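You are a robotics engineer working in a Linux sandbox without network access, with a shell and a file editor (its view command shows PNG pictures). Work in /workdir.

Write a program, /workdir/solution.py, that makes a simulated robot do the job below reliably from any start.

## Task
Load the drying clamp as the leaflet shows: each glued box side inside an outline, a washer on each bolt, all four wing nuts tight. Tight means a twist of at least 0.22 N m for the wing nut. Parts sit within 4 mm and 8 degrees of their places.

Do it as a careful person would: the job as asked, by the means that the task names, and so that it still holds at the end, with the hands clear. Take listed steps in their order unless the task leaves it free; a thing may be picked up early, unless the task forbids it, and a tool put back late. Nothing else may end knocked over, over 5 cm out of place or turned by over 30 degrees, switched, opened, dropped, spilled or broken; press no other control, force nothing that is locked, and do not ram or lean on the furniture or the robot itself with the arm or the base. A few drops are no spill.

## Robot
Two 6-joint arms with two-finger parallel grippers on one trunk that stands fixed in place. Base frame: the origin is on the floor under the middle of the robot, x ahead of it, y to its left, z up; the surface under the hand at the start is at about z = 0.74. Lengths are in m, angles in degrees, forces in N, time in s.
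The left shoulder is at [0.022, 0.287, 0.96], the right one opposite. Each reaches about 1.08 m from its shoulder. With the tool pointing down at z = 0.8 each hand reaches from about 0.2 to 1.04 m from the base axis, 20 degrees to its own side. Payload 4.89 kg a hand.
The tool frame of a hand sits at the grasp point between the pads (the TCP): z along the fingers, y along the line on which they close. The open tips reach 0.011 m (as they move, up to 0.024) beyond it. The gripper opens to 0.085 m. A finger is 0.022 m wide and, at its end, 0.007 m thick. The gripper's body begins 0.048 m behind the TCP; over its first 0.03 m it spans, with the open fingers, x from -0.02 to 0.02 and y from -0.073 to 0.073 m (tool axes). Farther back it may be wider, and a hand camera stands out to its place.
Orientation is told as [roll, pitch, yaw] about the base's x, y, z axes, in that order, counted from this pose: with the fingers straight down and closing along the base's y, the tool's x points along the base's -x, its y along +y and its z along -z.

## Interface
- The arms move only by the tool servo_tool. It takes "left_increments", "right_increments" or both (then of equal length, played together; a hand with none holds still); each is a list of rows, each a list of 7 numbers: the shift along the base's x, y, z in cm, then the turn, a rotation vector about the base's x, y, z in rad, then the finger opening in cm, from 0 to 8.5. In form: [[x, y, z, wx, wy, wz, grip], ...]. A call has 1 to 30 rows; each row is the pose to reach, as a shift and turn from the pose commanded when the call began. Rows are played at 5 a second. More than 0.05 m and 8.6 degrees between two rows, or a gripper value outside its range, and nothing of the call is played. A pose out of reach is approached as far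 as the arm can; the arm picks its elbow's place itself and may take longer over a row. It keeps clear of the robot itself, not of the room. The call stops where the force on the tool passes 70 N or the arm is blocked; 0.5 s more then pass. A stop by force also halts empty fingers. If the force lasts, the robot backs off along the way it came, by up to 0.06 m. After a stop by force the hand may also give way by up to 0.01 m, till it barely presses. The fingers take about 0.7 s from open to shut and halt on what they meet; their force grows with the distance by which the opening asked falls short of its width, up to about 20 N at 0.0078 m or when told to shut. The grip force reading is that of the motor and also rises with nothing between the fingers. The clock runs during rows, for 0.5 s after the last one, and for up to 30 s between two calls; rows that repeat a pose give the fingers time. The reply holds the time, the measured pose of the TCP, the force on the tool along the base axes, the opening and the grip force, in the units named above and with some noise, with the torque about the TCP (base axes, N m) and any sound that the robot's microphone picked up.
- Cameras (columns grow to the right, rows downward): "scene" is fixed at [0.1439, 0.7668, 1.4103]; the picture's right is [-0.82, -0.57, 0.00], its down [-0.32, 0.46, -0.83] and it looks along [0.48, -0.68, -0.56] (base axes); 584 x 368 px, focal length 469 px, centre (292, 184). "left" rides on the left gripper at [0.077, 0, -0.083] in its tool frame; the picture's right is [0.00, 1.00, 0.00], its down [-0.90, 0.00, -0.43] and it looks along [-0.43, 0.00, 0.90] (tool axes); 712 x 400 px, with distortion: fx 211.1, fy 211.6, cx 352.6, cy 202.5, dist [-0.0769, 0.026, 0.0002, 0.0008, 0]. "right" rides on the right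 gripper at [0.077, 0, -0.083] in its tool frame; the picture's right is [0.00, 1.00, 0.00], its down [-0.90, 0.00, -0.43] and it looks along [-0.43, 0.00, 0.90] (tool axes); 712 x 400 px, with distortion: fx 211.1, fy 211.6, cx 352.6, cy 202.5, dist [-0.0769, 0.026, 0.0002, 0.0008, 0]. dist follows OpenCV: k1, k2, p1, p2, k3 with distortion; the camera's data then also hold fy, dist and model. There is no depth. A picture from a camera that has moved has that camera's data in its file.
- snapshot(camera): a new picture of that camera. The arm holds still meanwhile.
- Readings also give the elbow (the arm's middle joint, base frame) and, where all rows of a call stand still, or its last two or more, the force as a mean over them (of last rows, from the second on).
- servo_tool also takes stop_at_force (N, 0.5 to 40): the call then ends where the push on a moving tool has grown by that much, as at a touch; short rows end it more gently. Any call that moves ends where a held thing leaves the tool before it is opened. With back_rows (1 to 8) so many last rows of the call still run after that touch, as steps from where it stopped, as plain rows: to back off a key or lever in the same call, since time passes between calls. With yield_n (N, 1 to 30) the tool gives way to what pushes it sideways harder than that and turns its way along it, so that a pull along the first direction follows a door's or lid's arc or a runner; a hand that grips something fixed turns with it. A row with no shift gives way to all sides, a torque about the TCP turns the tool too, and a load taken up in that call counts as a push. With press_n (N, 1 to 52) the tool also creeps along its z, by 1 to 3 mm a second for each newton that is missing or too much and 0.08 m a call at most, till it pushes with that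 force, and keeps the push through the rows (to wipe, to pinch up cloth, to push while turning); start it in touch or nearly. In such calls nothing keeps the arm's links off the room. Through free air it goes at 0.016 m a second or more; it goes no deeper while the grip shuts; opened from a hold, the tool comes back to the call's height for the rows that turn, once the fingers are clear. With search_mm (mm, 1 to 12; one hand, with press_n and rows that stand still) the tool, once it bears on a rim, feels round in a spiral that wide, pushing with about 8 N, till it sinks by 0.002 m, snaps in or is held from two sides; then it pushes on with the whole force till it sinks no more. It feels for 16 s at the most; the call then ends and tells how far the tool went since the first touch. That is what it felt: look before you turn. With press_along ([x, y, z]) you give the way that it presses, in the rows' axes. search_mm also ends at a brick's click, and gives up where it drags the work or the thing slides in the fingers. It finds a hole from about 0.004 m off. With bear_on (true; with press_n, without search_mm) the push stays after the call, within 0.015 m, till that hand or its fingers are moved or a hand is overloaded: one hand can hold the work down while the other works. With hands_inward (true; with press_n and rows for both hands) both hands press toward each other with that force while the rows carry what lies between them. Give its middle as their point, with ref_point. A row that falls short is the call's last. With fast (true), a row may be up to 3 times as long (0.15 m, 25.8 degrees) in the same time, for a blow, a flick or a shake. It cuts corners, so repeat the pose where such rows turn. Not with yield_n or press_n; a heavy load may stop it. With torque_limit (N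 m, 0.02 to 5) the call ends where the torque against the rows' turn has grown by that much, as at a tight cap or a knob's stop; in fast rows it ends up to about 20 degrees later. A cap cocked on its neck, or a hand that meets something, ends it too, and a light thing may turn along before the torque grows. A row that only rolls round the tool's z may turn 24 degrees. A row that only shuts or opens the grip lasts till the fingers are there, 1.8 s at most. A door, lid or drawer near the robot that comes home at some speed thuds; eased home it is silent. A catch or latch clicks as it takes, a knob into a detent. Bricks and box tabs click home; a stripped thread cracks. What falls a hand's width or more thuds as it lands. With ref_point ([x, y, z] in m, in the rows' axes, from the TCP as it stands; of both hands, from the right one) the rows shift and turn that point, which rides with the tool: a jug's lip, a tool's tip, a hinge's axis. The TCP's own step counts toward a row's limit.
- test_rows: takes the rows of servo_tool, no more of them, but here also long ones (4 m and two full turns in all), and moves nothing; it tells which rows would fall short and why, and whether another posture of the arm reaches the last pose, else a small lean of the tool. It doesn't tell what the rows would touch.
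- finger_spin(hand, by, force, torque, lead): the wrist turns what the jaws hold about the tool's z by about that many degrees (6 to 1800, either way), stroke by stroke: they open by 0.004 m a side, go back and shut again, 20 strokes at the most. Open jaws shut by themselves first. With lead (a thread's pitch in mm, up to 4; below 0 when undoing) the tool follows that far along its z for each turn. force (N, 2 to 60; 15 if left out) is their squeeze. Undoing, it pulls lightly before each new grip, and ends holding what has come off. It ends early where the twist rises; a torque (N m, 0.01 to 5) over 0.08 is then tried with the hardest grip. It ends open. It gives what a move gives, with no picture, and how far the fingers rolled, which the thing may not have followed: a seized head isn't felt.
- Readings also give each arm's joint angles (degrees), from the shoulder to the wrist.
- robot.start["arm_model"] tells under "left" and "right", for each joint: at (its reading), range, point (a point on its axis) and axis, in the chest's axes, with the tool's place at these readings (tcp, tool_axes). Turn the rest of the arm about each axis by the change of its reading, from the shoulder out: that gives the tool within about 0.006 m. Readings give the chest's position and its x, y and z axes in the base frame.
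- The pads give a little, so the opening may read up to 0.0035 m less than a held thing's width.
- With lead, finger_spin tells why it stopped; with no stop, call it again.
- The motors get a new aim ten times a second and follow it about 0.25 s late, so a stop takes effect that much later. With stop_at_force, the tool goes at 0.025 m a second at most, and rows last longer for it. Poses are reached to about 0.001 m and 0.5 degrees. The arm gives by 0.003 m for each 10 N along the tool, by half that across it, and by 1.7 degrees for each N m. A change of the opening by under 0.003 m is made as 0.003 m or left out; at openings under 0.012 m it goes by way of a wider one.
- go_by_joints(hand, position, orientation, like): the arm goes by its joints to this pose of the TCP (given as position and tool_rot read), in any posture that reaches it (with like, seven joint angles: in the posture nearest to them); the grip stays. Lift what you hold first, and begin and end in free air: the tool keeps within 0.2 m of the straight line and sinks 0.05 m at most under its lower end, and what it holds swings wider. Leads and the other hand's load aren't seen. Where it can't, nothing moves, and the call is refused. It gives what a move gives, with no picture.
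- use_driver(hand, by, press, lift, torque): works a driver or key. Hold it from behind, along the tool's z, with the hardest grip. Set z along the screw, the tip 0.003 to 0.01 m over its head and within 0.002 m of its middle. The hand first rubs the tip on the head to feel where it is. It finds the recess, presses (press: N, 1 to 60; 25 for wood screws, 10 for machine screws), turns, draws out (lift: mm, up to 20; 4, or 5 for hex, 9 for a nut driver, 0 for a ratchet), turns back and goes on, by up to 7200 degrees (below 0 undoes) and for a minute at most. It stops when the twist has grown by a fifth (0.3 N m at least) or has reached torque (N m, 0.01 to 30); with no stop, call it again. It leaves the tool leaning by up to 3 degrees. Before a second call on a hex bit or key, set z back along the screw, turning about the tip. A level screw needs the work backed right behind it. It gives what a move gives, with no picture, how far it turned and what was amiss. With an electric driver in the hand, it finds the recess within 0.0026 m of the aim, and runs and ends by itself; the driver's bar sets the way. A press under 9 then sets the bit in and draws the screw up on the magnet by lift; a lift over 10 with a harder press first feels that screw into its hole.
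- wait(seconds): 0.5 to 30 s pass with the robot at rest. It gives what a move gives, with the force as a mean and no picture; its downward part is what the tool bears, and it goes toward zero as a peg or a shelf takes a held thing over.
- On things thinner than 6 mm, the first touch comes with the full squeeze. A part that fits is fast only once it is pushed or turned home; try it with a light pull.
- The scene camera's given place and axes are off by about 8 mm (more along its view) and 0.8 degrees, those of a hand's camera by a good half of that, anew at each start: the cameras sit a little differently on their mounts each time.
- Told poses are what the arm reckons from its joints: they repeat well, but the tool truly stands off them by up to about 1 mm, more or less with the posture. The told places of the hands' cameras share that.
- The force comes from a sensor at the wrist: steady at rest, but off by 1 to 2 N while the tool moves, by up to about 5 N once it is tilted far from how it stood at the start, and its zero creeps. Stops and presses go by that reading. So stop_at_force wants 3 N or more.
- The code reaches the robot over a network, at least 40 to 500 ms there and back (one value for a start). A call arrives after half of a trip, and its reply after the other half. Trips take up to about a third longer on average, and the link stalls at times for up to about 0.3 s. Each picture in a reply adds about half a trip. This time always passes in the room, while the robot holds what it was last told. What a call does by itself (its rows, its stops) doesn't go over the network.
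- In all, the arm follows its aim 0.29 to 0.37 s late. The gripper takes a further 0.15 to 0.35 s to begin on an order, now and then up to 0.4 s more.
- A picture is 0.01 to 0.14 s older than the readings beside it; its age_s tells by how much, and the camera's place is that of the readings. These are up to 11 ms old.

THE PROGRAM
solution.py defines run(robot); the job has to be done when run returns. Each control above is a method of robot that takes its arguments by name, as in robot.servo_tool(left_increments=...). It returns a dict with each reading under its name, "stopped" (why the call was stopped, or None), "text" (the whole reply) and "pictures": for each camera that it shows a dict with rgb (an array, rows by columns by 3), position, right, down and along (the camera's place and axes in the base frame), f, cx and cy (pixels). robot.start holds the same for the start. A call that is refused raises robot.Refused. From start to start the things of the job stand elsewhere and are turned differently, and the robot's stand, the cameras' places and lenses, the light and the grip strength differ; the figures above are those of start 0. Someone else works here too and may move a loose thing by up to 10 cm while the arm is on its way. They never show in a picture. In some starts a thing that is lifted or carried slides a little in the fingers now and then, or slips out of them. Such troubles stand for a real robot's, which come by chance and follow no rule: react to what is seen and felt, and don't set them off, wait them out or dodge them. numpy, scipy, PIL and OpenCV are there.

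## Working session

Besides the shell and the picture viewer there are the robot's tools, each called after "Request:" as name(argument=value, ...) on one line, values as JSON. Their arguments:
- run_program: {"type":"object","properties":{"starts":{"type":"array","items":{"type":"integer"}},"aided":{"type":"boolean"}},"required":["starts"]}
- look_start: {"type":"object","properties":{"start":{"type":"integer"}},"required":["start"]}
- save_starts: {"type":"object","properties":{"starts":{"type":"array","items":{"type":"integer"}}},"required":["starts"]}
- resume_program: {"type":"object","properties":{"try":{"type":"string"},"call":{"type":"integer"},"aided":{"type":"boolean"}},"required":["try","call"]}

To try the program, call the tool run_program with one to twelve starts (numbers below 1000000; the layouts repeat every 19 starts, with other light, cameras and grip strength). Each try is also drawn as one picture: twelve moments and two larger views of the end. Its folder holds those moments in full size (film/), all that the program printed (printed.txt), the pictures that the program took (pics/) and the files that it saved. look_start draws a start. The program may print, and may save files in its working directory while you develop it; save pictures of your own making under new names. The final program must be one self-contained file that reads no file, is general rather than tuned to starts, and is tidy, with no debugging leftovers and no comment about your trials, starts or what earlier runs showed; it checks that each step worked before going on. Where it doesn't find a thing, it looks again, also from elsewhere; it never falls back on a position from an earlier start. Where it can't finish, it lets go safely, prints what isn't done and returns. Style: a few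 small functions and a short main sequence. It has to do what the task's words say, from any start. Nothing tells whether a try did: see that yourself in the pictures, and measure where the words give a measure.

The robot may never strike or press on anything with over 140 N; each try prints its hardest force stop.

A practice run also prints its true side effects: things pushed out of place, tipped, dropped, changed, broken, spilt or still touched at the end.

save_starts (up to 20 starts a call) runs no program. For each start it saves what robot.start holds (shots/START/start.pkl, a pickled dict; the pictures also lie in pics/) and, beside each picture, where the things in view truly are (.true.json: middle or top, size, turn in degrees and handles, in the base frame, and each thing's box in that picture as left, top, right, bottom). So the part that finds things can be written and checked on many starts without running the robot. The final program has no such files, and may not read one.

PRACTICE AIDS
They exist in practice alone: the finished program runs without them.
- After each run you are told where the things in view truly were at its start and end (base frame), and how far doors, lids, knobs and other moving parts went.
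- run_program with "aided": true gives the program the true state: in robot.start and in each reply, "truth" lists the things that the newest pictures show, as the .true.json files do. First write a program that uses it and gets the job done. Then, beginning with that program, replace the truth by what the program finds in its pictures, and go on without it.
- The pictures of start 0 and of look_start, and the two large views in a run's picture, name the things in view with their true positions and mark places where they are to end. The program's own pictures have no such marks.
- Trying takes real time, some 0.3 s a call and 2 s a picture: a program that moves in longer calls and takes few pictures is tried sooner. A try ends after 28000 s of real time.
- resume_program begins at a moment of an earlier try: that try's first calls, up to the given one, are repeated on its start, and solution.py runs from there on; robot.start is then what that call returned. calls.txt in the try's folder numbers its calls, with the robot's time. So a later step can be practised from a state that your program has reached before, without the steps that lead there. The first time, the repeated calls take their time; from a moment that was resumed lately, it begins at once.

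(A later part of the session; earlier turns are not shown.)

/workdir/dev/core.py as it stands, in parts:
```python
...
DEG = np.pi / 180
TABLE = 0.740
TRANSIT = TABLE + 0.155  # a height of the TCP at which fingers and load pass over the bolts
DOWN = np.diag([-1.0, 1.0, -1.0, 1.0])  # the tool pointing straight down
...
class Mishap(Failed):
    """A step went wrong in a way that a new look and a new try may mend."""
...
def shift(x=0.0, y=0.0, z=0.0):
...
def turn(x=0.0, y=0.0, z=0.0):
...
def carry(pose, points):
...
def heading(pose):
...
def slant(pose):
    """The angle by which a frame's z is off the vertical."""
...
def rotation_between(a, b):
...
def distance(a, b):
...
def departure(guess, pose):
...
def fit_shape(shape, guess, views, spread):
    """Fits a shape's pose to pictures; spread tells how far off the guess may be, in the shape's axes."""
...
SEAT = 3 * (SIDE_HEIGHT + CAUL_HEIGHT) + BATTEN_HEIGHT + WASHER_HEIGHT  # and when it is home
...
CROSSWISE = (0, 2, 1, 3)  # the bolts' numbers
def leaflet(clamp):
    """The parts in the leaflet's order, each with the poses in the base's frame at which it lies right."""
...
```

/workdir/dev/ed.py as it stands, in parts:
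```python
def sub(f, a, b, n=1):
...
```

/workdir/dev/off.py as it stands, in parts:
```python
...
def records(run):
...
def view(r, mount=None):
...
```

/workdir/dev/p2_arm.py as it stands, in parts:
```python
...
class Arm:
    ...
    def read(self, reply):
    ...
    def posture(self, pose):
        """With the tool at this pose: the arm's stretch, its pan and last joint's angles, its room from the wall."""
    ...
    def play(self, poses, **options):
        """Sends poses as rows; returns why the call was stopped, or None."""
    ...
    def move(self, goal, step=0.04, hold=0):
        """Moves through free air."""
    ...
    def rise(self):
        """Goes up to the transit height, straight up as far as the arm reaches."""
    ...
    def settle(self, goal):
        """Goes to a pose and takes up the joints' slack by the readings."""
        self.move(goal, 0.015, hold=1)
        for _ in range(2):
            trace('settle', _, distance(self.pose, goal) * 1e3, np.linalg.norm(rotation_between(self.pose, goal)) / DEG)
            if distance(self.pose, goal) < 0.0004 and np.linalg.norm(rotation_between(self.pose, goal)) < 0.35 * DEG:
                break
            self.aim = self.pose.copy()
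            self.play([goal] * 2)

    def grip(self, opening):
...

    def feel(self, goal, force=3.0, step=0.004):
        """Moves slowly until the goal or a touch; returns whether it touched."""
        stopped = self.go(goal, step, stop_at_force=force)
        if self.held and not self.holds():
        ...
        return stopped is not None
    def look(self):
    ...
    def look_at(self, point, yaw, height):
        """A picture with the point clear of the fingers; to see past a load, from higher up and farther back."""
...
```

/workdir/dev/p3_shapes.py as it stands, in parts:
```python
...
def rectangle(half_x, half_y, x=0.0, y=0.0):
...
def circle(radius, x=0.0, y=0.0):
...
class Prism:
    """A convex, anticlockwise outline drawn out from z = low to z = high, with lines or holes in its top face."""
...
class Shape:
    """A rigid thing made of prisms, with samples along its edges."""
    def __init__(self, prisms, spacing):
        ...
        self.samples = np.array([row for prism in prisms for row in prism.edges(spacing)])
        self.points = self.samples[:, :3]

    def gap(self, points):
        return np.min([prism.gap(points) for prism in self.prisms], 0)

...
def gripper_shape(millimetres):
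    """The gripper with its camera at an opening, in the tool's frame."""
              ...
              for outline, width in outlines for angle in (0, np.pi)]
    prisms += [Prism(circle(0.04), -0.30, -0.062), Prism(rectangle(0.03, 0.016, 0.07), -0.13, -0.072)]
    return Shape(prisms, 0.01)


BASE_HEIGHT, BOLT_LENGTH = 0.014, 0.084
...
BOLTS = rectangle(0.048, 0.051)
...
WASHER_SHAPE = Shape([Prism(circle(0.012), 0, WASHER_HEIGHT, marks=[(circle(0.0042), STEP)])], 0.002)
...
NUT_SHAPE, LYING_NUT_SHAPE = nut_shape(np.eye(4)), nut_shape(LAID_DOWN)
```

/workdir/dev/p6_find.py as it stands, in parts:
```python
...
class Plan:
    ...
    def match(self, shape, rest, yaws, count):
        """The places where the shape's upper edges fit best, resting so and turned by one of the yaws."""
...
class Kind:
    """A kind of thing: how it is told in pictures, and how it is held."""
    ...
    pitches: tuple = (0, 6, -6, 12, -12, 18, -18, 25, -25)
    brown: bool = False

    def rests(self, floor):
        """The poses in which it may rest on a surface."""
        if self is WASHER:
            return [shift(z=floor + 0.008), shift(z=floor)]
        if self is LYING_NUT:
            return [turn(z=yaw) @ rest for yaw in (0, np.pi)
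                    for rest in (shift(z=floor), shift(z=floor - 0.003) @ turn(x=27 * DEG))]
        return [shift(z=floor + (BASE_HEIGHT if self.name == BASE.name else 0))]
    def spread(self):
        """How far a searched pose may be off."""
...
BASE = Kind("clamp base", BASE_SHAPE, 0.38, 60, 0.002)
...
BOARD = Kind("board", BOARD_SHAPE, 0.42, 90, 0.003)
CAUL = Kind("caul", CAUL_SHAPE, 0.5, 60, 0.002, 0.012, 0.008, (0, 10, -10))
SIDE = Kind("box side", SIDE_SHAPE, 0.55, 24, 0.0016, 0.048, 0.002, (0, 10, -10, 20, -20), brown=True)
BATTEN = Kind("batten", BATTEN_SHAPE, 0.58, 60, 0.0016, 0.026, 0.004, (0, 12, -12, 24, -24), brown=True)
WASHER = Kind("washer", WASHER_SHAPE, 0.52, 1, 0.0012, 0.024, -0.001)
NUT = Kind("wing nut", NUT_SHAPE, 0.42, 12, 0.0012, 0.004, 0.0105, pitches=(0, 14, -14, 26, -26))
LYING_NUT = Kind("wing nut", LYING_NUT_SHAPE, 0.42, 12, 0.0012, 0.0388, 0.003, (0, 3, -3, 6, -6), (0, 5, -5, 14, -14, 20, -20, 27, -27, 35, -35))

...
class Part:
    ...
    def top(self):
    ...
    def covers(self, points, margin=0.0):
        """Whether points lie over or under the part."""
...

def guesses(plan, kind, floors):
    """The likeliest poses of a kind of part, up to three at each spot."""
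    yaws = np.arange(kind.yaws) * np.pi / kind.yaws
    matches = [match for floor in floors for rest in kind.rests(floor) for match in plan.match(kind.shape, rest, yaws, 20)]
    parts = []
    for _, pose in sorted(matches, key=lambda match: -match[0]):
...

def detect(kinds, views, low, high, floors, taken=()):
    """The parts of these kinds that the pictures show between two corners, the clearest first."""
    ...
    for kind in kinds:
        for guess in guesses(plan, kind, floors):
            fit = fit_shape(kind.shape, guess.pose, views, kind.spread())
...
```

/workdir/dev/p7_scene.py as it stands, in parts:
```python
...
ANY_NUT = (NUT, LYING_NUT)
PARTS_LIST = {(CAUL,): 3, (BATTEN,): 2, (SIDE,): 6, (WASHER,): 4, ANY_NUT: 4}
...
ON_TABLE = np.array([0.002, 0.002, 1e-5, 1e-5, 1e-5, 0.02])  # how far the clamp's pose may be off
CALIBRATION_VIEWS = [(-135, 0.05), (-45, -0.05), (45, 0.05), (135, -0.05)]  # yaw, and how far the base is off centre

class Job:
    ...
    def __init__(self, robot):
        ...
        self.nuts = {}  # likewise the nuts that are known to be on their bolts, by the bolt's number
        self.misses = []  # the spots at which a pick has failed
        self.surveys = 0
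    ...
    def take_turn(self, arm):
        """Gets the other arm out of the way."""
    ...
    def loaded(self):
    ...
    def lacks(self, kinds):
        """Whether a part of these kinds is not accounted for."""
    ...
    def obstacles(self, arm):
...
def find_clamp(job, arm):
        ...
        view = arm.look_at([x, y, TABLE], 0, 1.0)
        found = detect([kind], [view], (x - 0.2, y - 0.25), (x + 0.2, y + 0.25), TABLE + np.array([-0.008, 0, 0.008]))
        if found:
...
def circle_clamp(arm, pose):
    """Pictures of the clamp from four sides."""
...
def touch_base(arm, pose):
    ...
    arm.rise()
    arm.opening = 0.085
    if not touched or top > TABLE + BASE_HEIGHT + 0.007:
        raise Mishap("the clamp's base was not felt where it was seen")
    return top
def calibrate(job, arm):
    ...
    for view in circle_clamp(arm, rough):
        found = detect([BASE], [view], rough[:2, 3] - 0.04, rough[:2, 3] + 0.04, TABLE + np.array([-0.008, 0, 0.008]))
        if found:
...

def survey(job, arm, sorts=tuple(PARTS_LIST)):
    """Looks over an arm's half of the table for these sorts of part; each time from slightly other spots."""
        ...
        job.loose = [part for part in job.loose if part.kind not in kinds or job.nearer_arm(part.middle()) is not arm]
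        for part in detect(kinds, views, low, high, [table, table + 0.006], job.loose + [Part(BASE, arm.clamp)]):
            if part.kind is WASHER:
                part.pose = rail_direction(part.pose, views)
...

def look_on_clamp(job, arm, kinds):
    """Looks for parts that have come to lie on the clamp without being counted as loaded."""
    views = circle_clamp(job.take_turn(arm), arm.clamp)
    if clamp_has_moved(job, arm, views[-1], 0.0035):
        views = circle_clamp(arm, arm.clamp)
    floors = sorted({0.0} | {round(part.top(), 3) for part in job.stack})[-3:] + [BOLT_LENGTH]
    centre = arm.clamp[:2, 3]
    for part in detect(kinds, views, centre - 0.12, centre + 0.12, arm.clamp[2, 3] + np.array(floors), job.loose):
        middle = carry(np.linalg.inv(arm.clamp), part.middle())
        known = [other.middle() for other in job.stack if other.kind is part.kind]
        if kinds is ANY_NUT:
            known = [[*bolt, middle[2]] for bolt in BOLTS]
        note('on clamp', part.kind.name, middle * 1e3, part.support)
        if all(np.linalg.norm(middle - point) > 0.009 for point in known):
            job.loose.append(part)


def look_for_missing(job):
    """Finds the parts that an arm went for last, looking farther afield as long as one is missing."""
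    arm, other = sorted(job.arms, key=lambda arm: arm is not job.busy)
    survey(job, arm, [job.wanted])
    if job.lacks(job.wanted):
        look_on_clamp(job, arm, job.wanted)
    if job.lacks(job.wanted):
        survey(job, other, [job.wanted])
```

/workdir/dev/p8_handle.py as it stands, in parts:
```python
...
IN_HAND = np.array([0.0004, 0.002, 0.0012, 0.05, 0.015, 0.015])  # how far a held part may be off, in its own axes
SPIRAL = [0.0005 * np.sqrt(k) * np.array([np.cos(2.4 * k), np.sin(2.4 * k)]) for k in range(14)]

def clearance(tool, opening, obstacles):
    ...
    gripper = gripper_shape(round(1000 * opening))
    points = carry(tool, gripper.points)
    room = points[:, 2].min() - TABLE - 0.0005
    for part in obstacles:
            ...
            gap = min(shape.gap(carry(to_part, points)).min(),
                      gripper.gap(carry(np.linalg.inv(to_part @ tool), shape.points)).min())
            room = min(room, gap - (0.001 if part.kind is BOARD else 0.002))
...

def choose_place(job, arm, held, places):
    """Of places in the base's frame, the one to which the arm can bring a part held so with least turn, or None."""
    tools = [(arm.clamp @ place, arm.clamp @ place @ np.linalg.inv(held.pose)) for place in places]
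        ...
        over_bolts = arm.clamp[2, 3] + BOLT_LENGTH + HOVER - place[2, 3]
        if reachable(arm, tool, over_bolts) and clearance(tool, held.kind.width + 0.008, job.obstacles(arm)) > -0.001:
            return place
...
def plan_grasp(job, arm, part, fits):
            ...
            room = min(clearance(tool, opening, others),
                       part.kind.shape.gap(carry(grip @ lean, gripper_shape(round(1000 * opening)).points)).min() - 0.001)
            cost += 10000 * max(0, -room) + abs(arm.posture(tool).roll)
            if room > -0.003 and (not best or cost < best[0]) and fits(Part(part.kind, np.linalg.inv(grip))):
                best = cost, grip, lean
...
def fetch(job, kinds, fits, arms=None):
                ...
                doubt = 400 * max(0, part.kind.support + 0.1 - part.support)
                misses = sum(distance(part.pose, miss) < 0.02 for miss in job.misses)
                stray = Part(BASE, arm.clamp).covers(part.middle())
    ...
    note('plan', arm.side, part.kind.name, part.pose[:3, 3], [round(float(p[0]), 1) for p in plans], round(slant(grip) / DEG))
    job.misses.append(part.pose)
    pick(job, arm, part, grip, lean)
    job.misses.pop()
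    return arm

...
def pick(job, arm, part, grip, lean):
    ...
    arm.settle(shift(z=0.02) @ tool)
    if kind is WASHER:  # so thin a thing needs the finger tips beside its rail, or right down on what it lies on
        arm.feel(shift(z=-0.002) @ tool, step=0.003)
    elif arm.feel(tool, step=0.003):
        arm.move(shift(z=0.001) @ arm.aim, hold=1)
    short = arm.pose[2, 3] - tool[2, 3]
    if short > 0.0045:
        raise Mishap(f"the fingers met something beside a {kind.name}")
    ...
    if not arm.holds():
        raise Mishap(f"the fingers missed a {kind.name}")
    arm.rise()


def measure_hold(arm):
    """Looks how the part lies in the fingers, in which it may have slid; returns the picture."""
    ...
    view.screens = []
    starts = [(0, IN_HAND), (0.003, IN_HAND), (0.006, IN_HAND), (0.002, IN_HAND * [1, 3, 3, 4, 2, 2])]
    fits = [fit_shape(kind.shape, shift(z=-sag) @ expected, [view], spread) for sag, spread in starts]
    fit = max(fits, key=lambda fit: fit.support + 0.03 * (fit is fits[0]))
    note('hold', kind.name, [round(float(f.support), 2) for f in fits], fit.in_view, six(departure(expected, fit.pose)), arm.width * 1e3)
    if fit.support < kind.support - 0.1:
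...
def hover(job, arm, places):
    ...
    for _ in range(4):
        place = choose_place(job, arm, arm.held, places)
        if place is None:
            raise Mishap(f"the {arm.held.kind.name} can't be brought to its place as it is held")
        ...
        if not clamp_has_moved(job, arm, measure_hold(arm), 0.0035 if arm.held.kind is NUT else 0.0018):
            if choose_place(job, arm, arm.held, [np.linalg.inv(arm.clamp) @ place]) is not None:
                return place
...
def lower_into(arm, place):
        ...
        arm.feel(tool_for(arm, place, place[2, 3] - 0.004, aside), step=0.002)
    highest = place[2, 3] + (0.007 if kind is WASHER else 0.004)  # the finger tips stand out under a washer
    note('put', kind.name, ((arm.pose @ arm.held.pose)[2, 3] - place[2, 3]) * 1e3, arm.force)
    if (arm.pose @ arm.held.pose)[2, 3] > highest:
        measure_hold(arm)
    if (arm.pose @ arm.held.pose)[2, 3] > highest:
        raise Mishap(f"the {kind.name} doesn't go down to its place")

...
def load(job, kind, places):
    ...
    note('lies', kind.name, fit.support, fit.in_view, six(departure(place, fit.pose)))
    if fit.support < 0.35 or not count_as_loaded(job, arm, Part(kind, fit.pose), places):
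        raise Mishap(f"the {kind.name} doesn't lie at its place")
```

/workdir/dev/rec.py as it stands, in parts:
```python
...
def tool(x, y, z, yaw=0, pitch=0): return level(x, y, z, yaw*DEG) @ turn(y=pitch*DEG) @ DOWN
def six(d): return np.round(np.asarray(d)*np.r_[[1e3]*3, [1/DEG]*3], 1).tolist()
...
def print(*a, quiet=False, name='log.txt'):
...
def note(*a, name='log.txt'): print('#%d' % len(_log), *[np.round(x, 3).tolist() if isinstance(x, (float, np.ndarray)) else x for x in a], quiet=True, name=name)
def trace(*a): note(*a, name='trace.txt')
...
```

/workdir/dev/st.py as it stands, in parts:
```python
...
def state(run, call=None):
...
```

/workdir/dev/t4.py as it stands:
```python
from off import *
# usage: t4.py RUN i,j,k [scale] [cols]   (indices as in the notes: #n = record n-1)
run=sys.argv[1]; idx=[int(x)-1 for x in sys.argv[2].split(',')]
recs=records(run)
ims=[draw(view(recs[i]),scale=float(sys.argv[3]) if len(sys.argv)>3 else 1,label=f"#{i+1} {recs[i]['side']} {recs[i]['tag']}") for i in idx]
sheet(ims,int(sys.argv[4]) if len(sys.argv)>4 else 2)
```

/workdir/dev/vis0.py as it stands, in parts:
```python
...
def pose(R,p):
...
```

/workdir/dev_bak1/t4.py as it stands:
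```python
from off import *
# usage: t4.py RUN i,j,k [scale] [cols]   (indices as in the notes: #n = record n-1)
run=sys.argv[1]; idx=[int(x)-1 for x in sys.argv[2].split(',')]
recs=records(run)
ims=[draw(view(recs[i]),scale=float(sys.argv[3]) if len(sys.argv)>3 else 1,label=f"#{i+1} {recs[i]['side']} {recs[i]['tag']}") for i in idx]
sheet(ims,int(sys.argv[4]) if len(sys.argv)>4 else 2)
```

View /workdir/v/a.png

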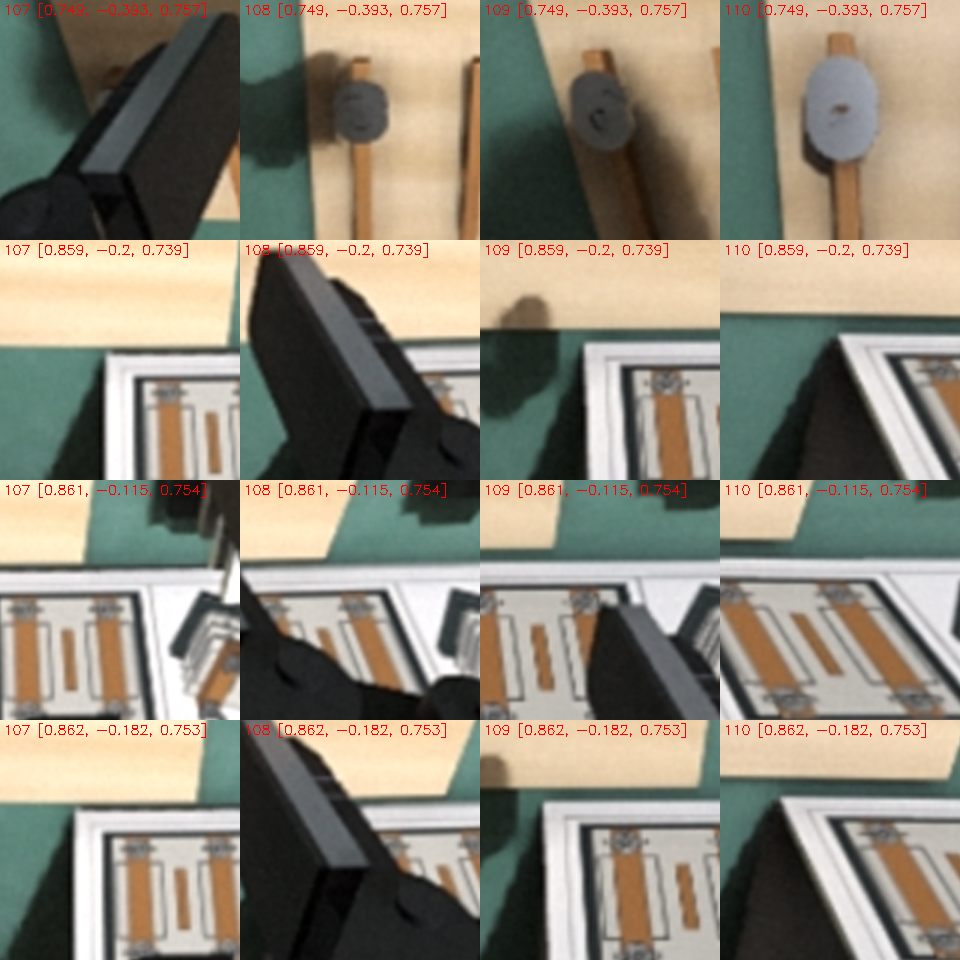

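```bash
cd /workdir/runs; grep -B5 -A2 "put box side 7" 019_start37/log.txt | cut -c1-140;  grep -B4 -A2 "put box side 5" 015_start19/printed.txt | cut -c1-140; grep -B4 -A2 "put batten 3\|put batten 2.9" 015_start24/printed.txt | cut -c1-140; grep -h -A3 "hold caul.*, -[34]\.[0-9], " 019_*/log.txt | grep -v clamp | cut -c1-140; sed -n '118,124p' 019_start40/calls.txt; grep "plan left caul" 019_start40/log.txt;  grep -c . 019_start40/film/* 2>/dev/null | head -0; ls 019_start40/film; cd ../dev; python3 t4.py 019_start40 36,37,38,39 0.9 2
```

```text
#25 confirm box side 0.855 0.855 1.0 [-0.4, 0.8, 1.5, -0.6, -0.3, 0.1] 0.747
#26 confirm box side 0.815 0.795 1.0 [0.1, 0.0, 0.2, 0.5, 0.1, 0.0] 0.747
#26 picked box side short -0.333 width 48.1 [-0.1, -1.0, 0.8]
#27 hold box side [0.85, 0.85, 0.77, 0.85] 0.821 [-0.1, -0.1, -0.4, -0.4, 0.0, -0.2] 48.1
#27 clamp 0.597 0.729 [-0.2, 0.1] 0.1
#27 put box side 7.075 [-0.4, -0.4, 1.4]
#28 hold box side [0.62, 0.69, 0.67, 0.67] 0.821 [0.2, 1.3, -5.2, 0.8, 0.3, 0.0] 48.1
#29 lies box side 0.737 1.0 [0.6, -0.1, 0.4, -2.5, 0.2, 0.5]
#50 confirm box side 0.82 0.836 1.0 [0.1, 0.2, 0.4, -0.3, -0.1, -0.2] 0.746
#50 picked box side short -0.137 width 48.1 [-0.7, 0.2, 1.0]
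#51 hold box side [0.86, 0.86, 0.85, 0.86] 0.821 [-0.3, 0.4, -0.1, -0.4, -0.1, 0.1] 48.1
#51 clamp 0.592 0.738 [0.3, 0.0] 0.0
#51 put box side 5.208 [-0.2, -1.0, 1.0] [0.15, -0.02, 0.03]
Mishap: the box side doesn't go down to its place.
#52 clamp 0.601 1.0 [0.2, -0.0] -0.0
#62 picked batten short 0.585 width 25.9 [0.3, -0.1, 0.6]
#63 hold batten [0.77, 0.76, 0.75, 0.77] 0.888 [0.0, 0.4, -0.0, -0.1, -0.0, -0.1] 25.9
#63 clamp 0.544 0.742 [0.2, 0.4] 0.1
#63 over [0.0, 0.0] [0.6, 0.0, 0.2]
#63 put batten 3.012 [0.3, 0.0, 1.3] [0.0, 0.04, 0.01]
#64 lies batten 0.724 1.0 [-0.4, -0.1, -0.1, 0.3, -0.5, 0.0]
--- saved at call 431 stack 11
#56 hold caul [0.79, 0.79, 0.79, 0.79] 0.663 [-0.5, -0.3, -4.6, 0.0, 0.1, 0.0] 11.9
#56 over [0.0, 0.0] [-0.6, -0.8, -0.6]
#56 put caul -0.111 [-0.5, -0.3, 0.6]
--
#38 hold caul [0.78, 0.78, 0.78, 0.78] 0.63 [-0.2, -2.2, -4.3, -0.1, -0.0, 0.1] 11.8
#38 rim [0.0, 0.0] -1.921 [-0.5, -0.5, -1.2] [0.09, -0.08, 0.01]
#38 over [-0.369, 0.338] [-1.0, -1.0, -0.7]
--
#76 hold caul [0.78, 0.78, 0.78, 0.78] 0.633 [-0.4, -1.9, -3.9, 0.1, -0.0, 0.1] 11.8
#76 over [0.0, 0.0] [-0.9, -0.5, -0.2]
#76 put caul 0.346 [-1.0, -0.7, 0.9]
118 296.4 s servo_tool
119 298.6 s servo_tool
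120 300.7 s servo_tool
121 303.2 s servo_tool
122 306.1 s servo_tool
123 308.2 s servo_tool
124 311.5 s servo_tool
#28 plan left caul [0.645, 0.374, 0.745] [0.1, 0.1, 0.1] 0
00_0s.png
01_34s.png
02_62s.png
03_98s.png
04_150s.png
05_215s.png
06_256s.png
07_334s.png
08_415s.png
09_520s.png
10_657s.png
11_803s.png
```

View /workdir/v/a.png

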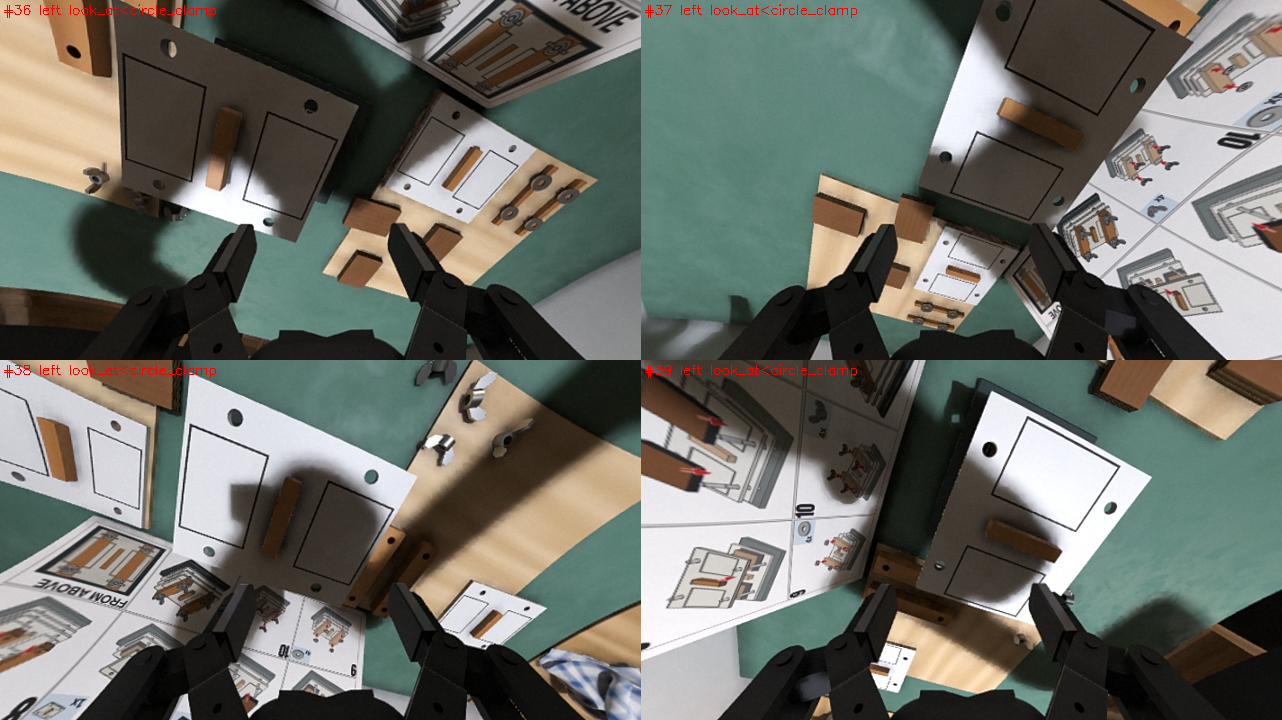

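```bash
cd /workdir/dev; cp -r /workdir/dev /workdir/dev_bak2; python3 - <<'E'
from ed import sub
# --- arm
sub('p2_arm.py', '''        """Goes to a pose and takes up the joints' slack by the readings."""
        self.move(goal, 0.015, hold=1)
        for _ in range(2):
            trace('settle', _, distance(self.pose, goal) * 1e3, np.linalg.norm(rotation_between(self.pose, goal)) / DEG)
            if distance(self.pose, goal) < 0.0004 and np.linalg.norm(rotation_between(self.pose, goal)) < 0.35 * DEG:
                break
            self.aim = self.pose.copy()
            self.play([goal] * 2)
''', '''        """Goes to a pose, and makes up for it where the readings show that it fell short."""
        self.move(goal, 0.015, hold=1)
        trace('settle', 0, distance(self.pose, goal) * 1e3, np.linalg.norm(rotation_between(self.pose, goal)) / DEG)
        if distance(self.pose, goal) > 0.0007:
            self.aim = self.pose.copy()
            self.play([goal] * 2)
''')
sub('p2_arm.py', '''    def feel(self, goal''', '''    def lowest(self):
        """The height of the finger tips or, where that is lower, of the underside of what they hold."""
        tips = carry(self.pose, gripper_shape(round(1000 * self.width)).hull)[:, 2].min()
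        return min(tips, (self.pose @ self.held.pose)[2, 3])

    def feel(self, goal''')
# --- shapes
sub('p3_shapes.py', '''        self.points = self.samples[:, :3]

    def gap''', '''        self.points = self.samples[:, :3]
        self.hull = np.vstack([self.points] + [corners for prism in prisms for corners in (prism.bottom, prism.top)])

    def gap''')
sub('p3_shapes.py', '''    prisms += [Prism(circle(0.04), -0.30, -0.062), Prism(rectangle(0.03, 0.016, 0.07), -0.13, -0.072)]
    return Shape(prisms, 0.01)
''', '''    body, camera = Prism(circle(0.04), -0.30, -0.062), Prism(rectangle(0.03, 0.016, 0.07), -0.13, -0.072)
    back_box = Prism(rectangle(0.012, 0.017, -0.046), -0.13, -0.077)
    return Shape(prisms + [body, back_box, camera], 0.01)
''')
# --- finding
sub('p6_find.py', '''    brown: bool = False

    def rests(self, floor):
        """The poses in which it may rest on a surface."""
        if self is WASHER:''', '''    brown: bool = False
    sink: float = 0.0  # how much deeper the finger tips feel their way, where there is little to hold

    def rests(self, floor, tilts):
        """The poses in which it may rest on a surface or, with tilts, lean from it against something."""
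        if tilts:
            leans = [turn(z=way) @ turn(x=tilt * DEG) @ turn(z=-way) for tilt in tilts for way in np.arange(8) * np.pi / 4]
            return [shift(z=floor - carry(lean, self.shape.hull)[:, 2].min()) @ lean for lean in leans]
        if self is WASHER:''')
sub('p6_find.py', '''0.012, 0.008, (0, 10, -10))''', '''0.012, 0.008, (0, 10, -10), sink=0.003)''')
sub('p6_find.py', '''0.024, -0.001)''', '''0.024, -0.001, sink=0.002)''')
sub('p6_find.py', '''LYING_NUT = Kind("wing nut", LYING_NUT_SHAPE, 0.42, 12, 0.0012, 0.0388, 0.003, (0, 3, -3, 6, -6), (0, 5, -5, 14, -14, 20, -20, 27, -27, 35, -35))''',
'''LYING_NUT = Kind("wing nut", LYING_NUT_SHAPE, 0.42, 12, 0.0012, 0.0388, 0.003, (0, 3, -3, 6, -6, 8, -8),
                 (0, 5, -5, 14, -14, 20, -20, 27, -27, 35, -35))''')
sub('p6_find.py', '''def guesses(plan, kind, floors):
    """The likeliest poses of a kind of part, up to three at each spot."""
    yaws = np.arange(kind.yaws) * np.pi / kind.yaws
    matches = [match for floor in floors for rest in kind.rests(floor) for match in plan.match(kind.shape, rest, yaws, 20)]
''', '''def guesses(plan, kind, rests):
    """The likeliest poses of a kind of part, up to three at each spot."""
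    yaws = np.arange(kind.yaws) * np.pi / kind.yaws
    matches = [match for rest in rests for match in plan.match(kind.shape, rest, yaws, 20)]
''')
sub('p6_find.py', '''def detect(kinds, views, low, high, floors, taken=()):''', '''def detect(kinds, views, low, high, floors, taken=(), tilts=()):''')
sub('p6_find.py', '''        for guess in guesses(plan, kind, floors):''', '''        for guess in guesses(plan, kind, [rest for floor in floors for rest in kind.rests(floor, tilts)]):''')
# --- scene
sub('p7_scene.py', '''CALIBRATION_VIEWS =''', '''TABLE_AS_SEEN = TABLE + np.arange(-0.016, 0.017, 0.008)  # the heights at which a camera may show it before it is measured
CALIBRATION_VIEWS =''')
sub('p7_scene.py', '''(x + 0.2, y + 0.25), TABLE + np.array([-0.008, 0, 0.008]))''', '''(x + 0.2, y + 0.25), TABLE_AS_SEEN)''')
sub('p7_scene.py', '''rough[:2, 3] - 0.04, rough[:2, 3] + 0.04, TABLE + np.array([-0.008, 0, 0.008]))''', '''rough[:2, 3] - 0.13, rough[:2, 3] + 0.13, TABLE_AS_SEEN)''')
sub('p7_scene.py', '''        self.misses = []  # the spots at which a pick has failed''', '''        self.misses = []  # the tool's poses at which a pick has failed''')
sub('p7_scene.py', '''def survey(job, arm, sorts=tuple(PARTS_LIST)):''', '''def survey(job, arm, sorts=tuple(PARTS_LIST), heights=(0, 0.006)):''')
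sub('p7_scene.py', '''        for part in detect(kinds, views, low, high, [table, table + 0.006], job.loose + [Part(BASE, arm.clamp)]):
''', '''        taken = job.loose + [Part(BASE, arm.clamp), job.leaflet]
        for part in detect(kinds, views, low, high, table + np.array(heights), taken):
''')
s = open('p7_scene.py').read(); i = s.index('def look_on_clamp')
open('p7_scene.py', 'w').write(s[:i] + '''def look_on_clamp(job, arm, kinds):
    """Looks for a part that has come to lie on the clamp, or to lean against it, without being counted as loaded."""
    views, centre = circle_clamp(job.take_turn(arm), arm.clamp), arm.clamp[:2, 3]
    floors = [-BASE_HEIGHT] + sorted({0.0} | {round(part.top(), 3) for part in job.stack})[-3:]
    for heights, tilts in ((floors + [BOLT_LENGTH], ()), (floors, (12, 24, 36, 48))):
        found = detect(kinds, views, centre - 0.19, centre + 0.19, arm.clamp[2, 3] + np.array(heights), job.loose, tilts)
        for part in found:
            middle = carry(np.linalg.inv(arm.clamp), part.middle())
            known = [other.middle() for other in job.stack if other.kind is part.kind]
            if kinds is ANY_NUT:
                known = [[*bolt, middle[2]] for bolt in BOLTS]
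            note('on clamp', part.kind.name, middle * 1e3, slant(part.pose) / DEG, part.support, len(tilts))
            if all(np.linalg.norm(middle - point) > 0.009 for point in known) and not job.leaflet.covers(part.middle()):
                job.loose.append(part)
                return


def look_for_missing(job):
    """Finds the parts that an arm went for last, looking farther afield as long as one is missing."""
    arm, other = sorted(job.arms, key=lambda arm: arm is not job.busy)
    heights = np.arange(0, 0.025, 0.006)  # it may lie on other parts now
    survey(job, arm, [job.wanted], heights)
    if job.lacks(job.wanted):
        look_on_clamp(job, arm, job.wanted)
    if job.lacks(job.wanted):
        survey(job, other, [job.wanted], heights)
''')
# --- handling
sub('p8_handle.py', '''    points = carry(tool, gripper.points)
''', '''    points = carry(tool, gripper.hull)
''')
sub('p8_handle.py', '''np.linalg.inv(to_part @ tool), shape.points)).min())''', '''np.linalg.inv(to_part @ tool), shape.hull)).min())''')
sub('p8_handle.py', '''def choose_place(job, arm, held, places):
    """Of places in the base's frame, the one to which the arm can bring a part held so with least turn, or None."""''',
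'''def choose_place(job, arm, held, places, room=-0.001):
    """Of places in the base's frame, the one to which the arm can bring a part held so with least turn, or None."""''')
sub('p8_handle.py', '''job.obstacles(arm)) > -0.001:''', '''job.obstacles(arm)) > room:''')
sub('p8_handle.py', '''gripper_shape(round(1000 * opening)).points)).min() - 0.001)
            cost += 10000 * max(0, -room) + abs(arm.posture(tool).roll)
''', '''gripper_shape(round(1000 * opening)).hull)).min() - 0.001)
            cost += 10000 * max(0, -room) + abs(arm.posture(tool).roll)
            cost += 12 * sum(np.exp(-np.sum((departure(miss, tool) / ALIKE) ** 2)) for miss in job.misses)
''')
sub('p8_handle.py', '''SPIRAL =''', '''WASHER_IN_HAND = np.array([0.0004, 0.001, 0.0003, 0.08, 0.015, 1e-4])
ALIKE = np.array([0.004, 0.004, 0.003, 0.15, 0.15, 0.15])  # grips that differ by less than this fare alike
SPIRAL =''')
sub('p8_handle.py', '''sum(distance(part.pose, miss) < 0.02 for miss in job.misses)''', '''sum(distance(part.pose, miss) < 0.03 for miss in job.misses)''')
sub('p8_handle.py', '''    job.misses.append(part.pose)
    pick(job, arm, part, grip, lean)
    job.misses.pop()
    return arm''', '''    job.misses.append(part.pose @ grip @ lean)
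    pick(job, arm, part, grip, lean)
    job.misses.pop()
    arm.rise()
    return arm''')
sub('p8_handle.py', '''    if kind is WASHER:  # so thin a thing needs the finger tips beside its rail, or right down on what it lies on
        arm.feel(shift(z=-0.002) @ tool, step=0.003)
    elif arm.feel(tool, step=0.003):
        arm.move(shift(z=0.001) @ arm.aim, hold=1)
    short = arm.pose[2, 3] - tool[2, 3]
    if short > 0.0045:''', '''    if arm.feel(shift(z=-kind.sink) @ tool, step=0.003) and not kind.sink:
        arm.move(shift(z=0.001) @ arm.aim, hold=1)
    short = arm.pose[2, 3] - tool[2, 3]
    if short > 0.0045:
        note('short', short * 1e3, arm.force, arm.torque)''')
sub('p8_handle.py', '''        raise Mishap(f"the fingers missed a {kind.name}")
    arm.rise()
''', '''        raise Mishap(f"the fingers missed a {kind.name}")
''')
sub('p8_handle.py', '''(0.002, IN_HAND * [1, 3, 3, 4, 2, 2])]
''', '''(0.002, IN_HAND * [1, 3, 3, 4, 2, 2])]
    if kind is WASHER:  # too small to show how far off it is; and it has no room to slide
        starts = [(0, WASHER_IN_HAND)]
''')
sub('p8_handle.py', '''        place = choose_place(job, arm, arm.held, places)
        if place is None:''', '''        place = choose_place(job, arm, arm.held, places, -0.003)
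        if place is None:''')
sub('p8_handle.py', '''[np.linalg.inv(arm.clamp) @ place]) is not None:''', '''[np.linalg.inv(arm.clamp) @ place], -0.003) is not None:''')
sub('p8_handle.py', '''    highest = place[2, 3] + (0.007 if kind is WASHER else 0.004)  # the finger tips stand out under a washer
    note('put', kind.name, ((arm.pose @ arm.held.pose)[2, 3] - place[2, 3]) * 1e3, arm.force)
    if (arm.pose @ arm.held.pose)[2, 3] > highest:
        measure_hold(arm)
    if (arm.pose @ arm.held.pose)[2, 3] > highest:
''', '''    note('put', kind.name, (arm.lowest() - place[2, 3]) * 1e3, arm.force)
    if arm.lowest() > place[2, 3] + 0.003:
        measure_hold(arm)
    if arm.lowest() > place[2, 3] + 0.004:
''')
sub('p8_handle.py', '''    arm.opening = 0.085
    fit = fit_shape(kind.shape, place, [arm.look_at(place[:3, 3], heading(arm.pose @ DOWN), TRANSIT)], kind.spread() / 2)
''', '''    arm.grip(0.085)
    views = [arm.look(), arm.look_at(place[:3, 3], heading(arm.pose @ DOWN), TRANSIT)]
    fit = fit_shape(kind.shape, place, views, kind.spread() / 2)
''')
sub('p8_handle.py', '''    if fit.support < 0.35 or not''', '''    if fit.support < kind.support - 0.1 or not''')
E
cat > t31.py <<'E'
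from st import *
# washer hold refits with the tight prior, and two-view 'lies' on washers stuck on tips
for run in ['019_start%d' % k for k in (37, 38, 42, 43, 46, 48)]:
    R = records(run); out = []
    for i, r in enumerate(R):
        if r['held'] and r['held'][0] == 'washer' and r['tag'].startswith('measure_hold<hover'):
            v = view(r); e = r['tool'] @ r['held'][2]
            f = fit_shape(WASHER_SHAPE, e, [v], WASHER_IN_HAND); d = core.six(departure(e, f.pose))
            out.append((i+1, round(float(f.support), 2), d[:4]))
    print(run, *out)
for run, pairs in (('019_start48', [(96, 97), (106, 107), (116, 117), (126, 127)]),):
    R = records(run); job = state(run); arm = job.arms[0]
    for (a, b), bolt in zip(pairs, CROSSWISE):
        place = arm.clamp @ shift(*BOLTS[bolt], SEAT - .002)
        f = fit_shape(WASHER_SHAPE, place, [view(R[a-1]), view(R[b-1])], WASHER.spread() / 2); print(a, round(f.support, 2), core.six(departure(place, f.pose)))
E
./build.sh rec.py; python3 t31.py
```

```text
019_start37 (68, 0.57, [0.3, -0.4, -0.0, -0.5]) (76, 0.59, [0.2, 0.2, -0.1, -0.3]) (80, 0.56, [0.0, -0.0, -0.0, -1.0]) (84, 0.71, [0.1, -1.2, 0.1, -3.0]) (88, 0.66, [0.1, 0.2, -0.0, -0.4])
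019_start38 (67, 0.62, [0.3, -0.3, 0.0, -2.6]) (71, 0.7, [0.6, -1.0, 0.1, -0.8]) (75, 0.6, [0.3, -0.4, -0.0, -1.6]) (79, 0.66, [0.5, -1.4, 0.1, -2.7])
019_start42 (74, 0.58, [-0.4, 0.1, -0.0, -0.8]) (78, 0.55, [-0.3, 0.3, -0.0, -0.8]) (82, 0.61, [-0.2, -0.3, 0.0, -1.1]) (86, 0.54, [-0.6, -0.7, 0.1, -1.0])
019_start43 (88, 0.61, [-0.3, -0.7, 0.0, -2.4]) (92, 0.6, [-0.1, -0.3, 0.0, -6.2]) (96, 0.58, [-0.2, -1.7, 0.1, -1.5]) (105, 0.57, [-0.3, -0.3, -0.0, -1.2])
019_start46 (74, 0.68, [-0.6, 0.6, -0.0, -1.1]) (78, 0.58, [0.6, -0.5, -0.0, -3.8]) (87, 0.58, [0.4, -0.8, 0.0, -4.6]) (91, 0.63, [0.7, -1.7, 0.1, -1.3]) (95, 0.6, [0.5, -0.0, -0.0, -1.0]) (104, 0.62, [0.6, -0.5, 0.0, -1.7])
019_start48 (82, 0.6, [-0.3, 0.4, -0.1, -2.1]) (86, 0.59, [-0.2, -0.6, 0.0, -1.1]) (90, 0.64, [-0.1, -0.7, 0.0, -2.0]) (94, 0.61, [-0.2, -0.4, 0.0, -0.9])
96 0.69 [-0.1, 0.1, 0.5, 0.1, 0.1, 0.0]
106 0.75 [0.4, -0.3, 0.3, 0.1, -0.1, -0.0]
116 0.75 [0.1, -0.3, -0.0, -0.0, -0.1, -0.0]
126 0.33 [-1.4, 1.1, 1.0, -0.0, 0.0, 0.0]
```

```bash
cd /workdir/dev; ls; wc -l p[0-9a]_*.py
```

```text
ba0.py
build.sh
core.py
e1.py
e2.py
e3.py
e4.py
e5.py
e6.py
eP.py
eR.py
ed.py
exp_base.py
lint.py
mock.py
mont.py
off.py
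p1_head.py
p2_arm.py
p3_shapes.py
p4_view.py
p5_calib.py
p6_find.py
p7_scene.py
p8_handle.py
p9_nuts.py
pa_main.py
rec.py
st.py
t1.py
t10.py
t11.py
t12.py
t13.py
t14.py
t15.py
t16.py
t17.py
t18.py
t19.py
t2.py
t20.py
t21.py
t22.py
t23.py
t24.py
t25.py
t26.py
t27.py
t28.py
t29.py
t3.py
t30.py
t31.py
t4.py
t5.py
t6.py
t7.py
t8.py
t9.py
vis0.py
   88 p1_head.py
  165 p2_arm.py
  136 p3_shapes.py
  133 p4_view.py
   19 p5_calib.py
  165 p6_find.py
  203 p7_scene.py
  243 p8_handle.py
  186 p9_nuts.py
   83 pa_main.py
 1421 total
```

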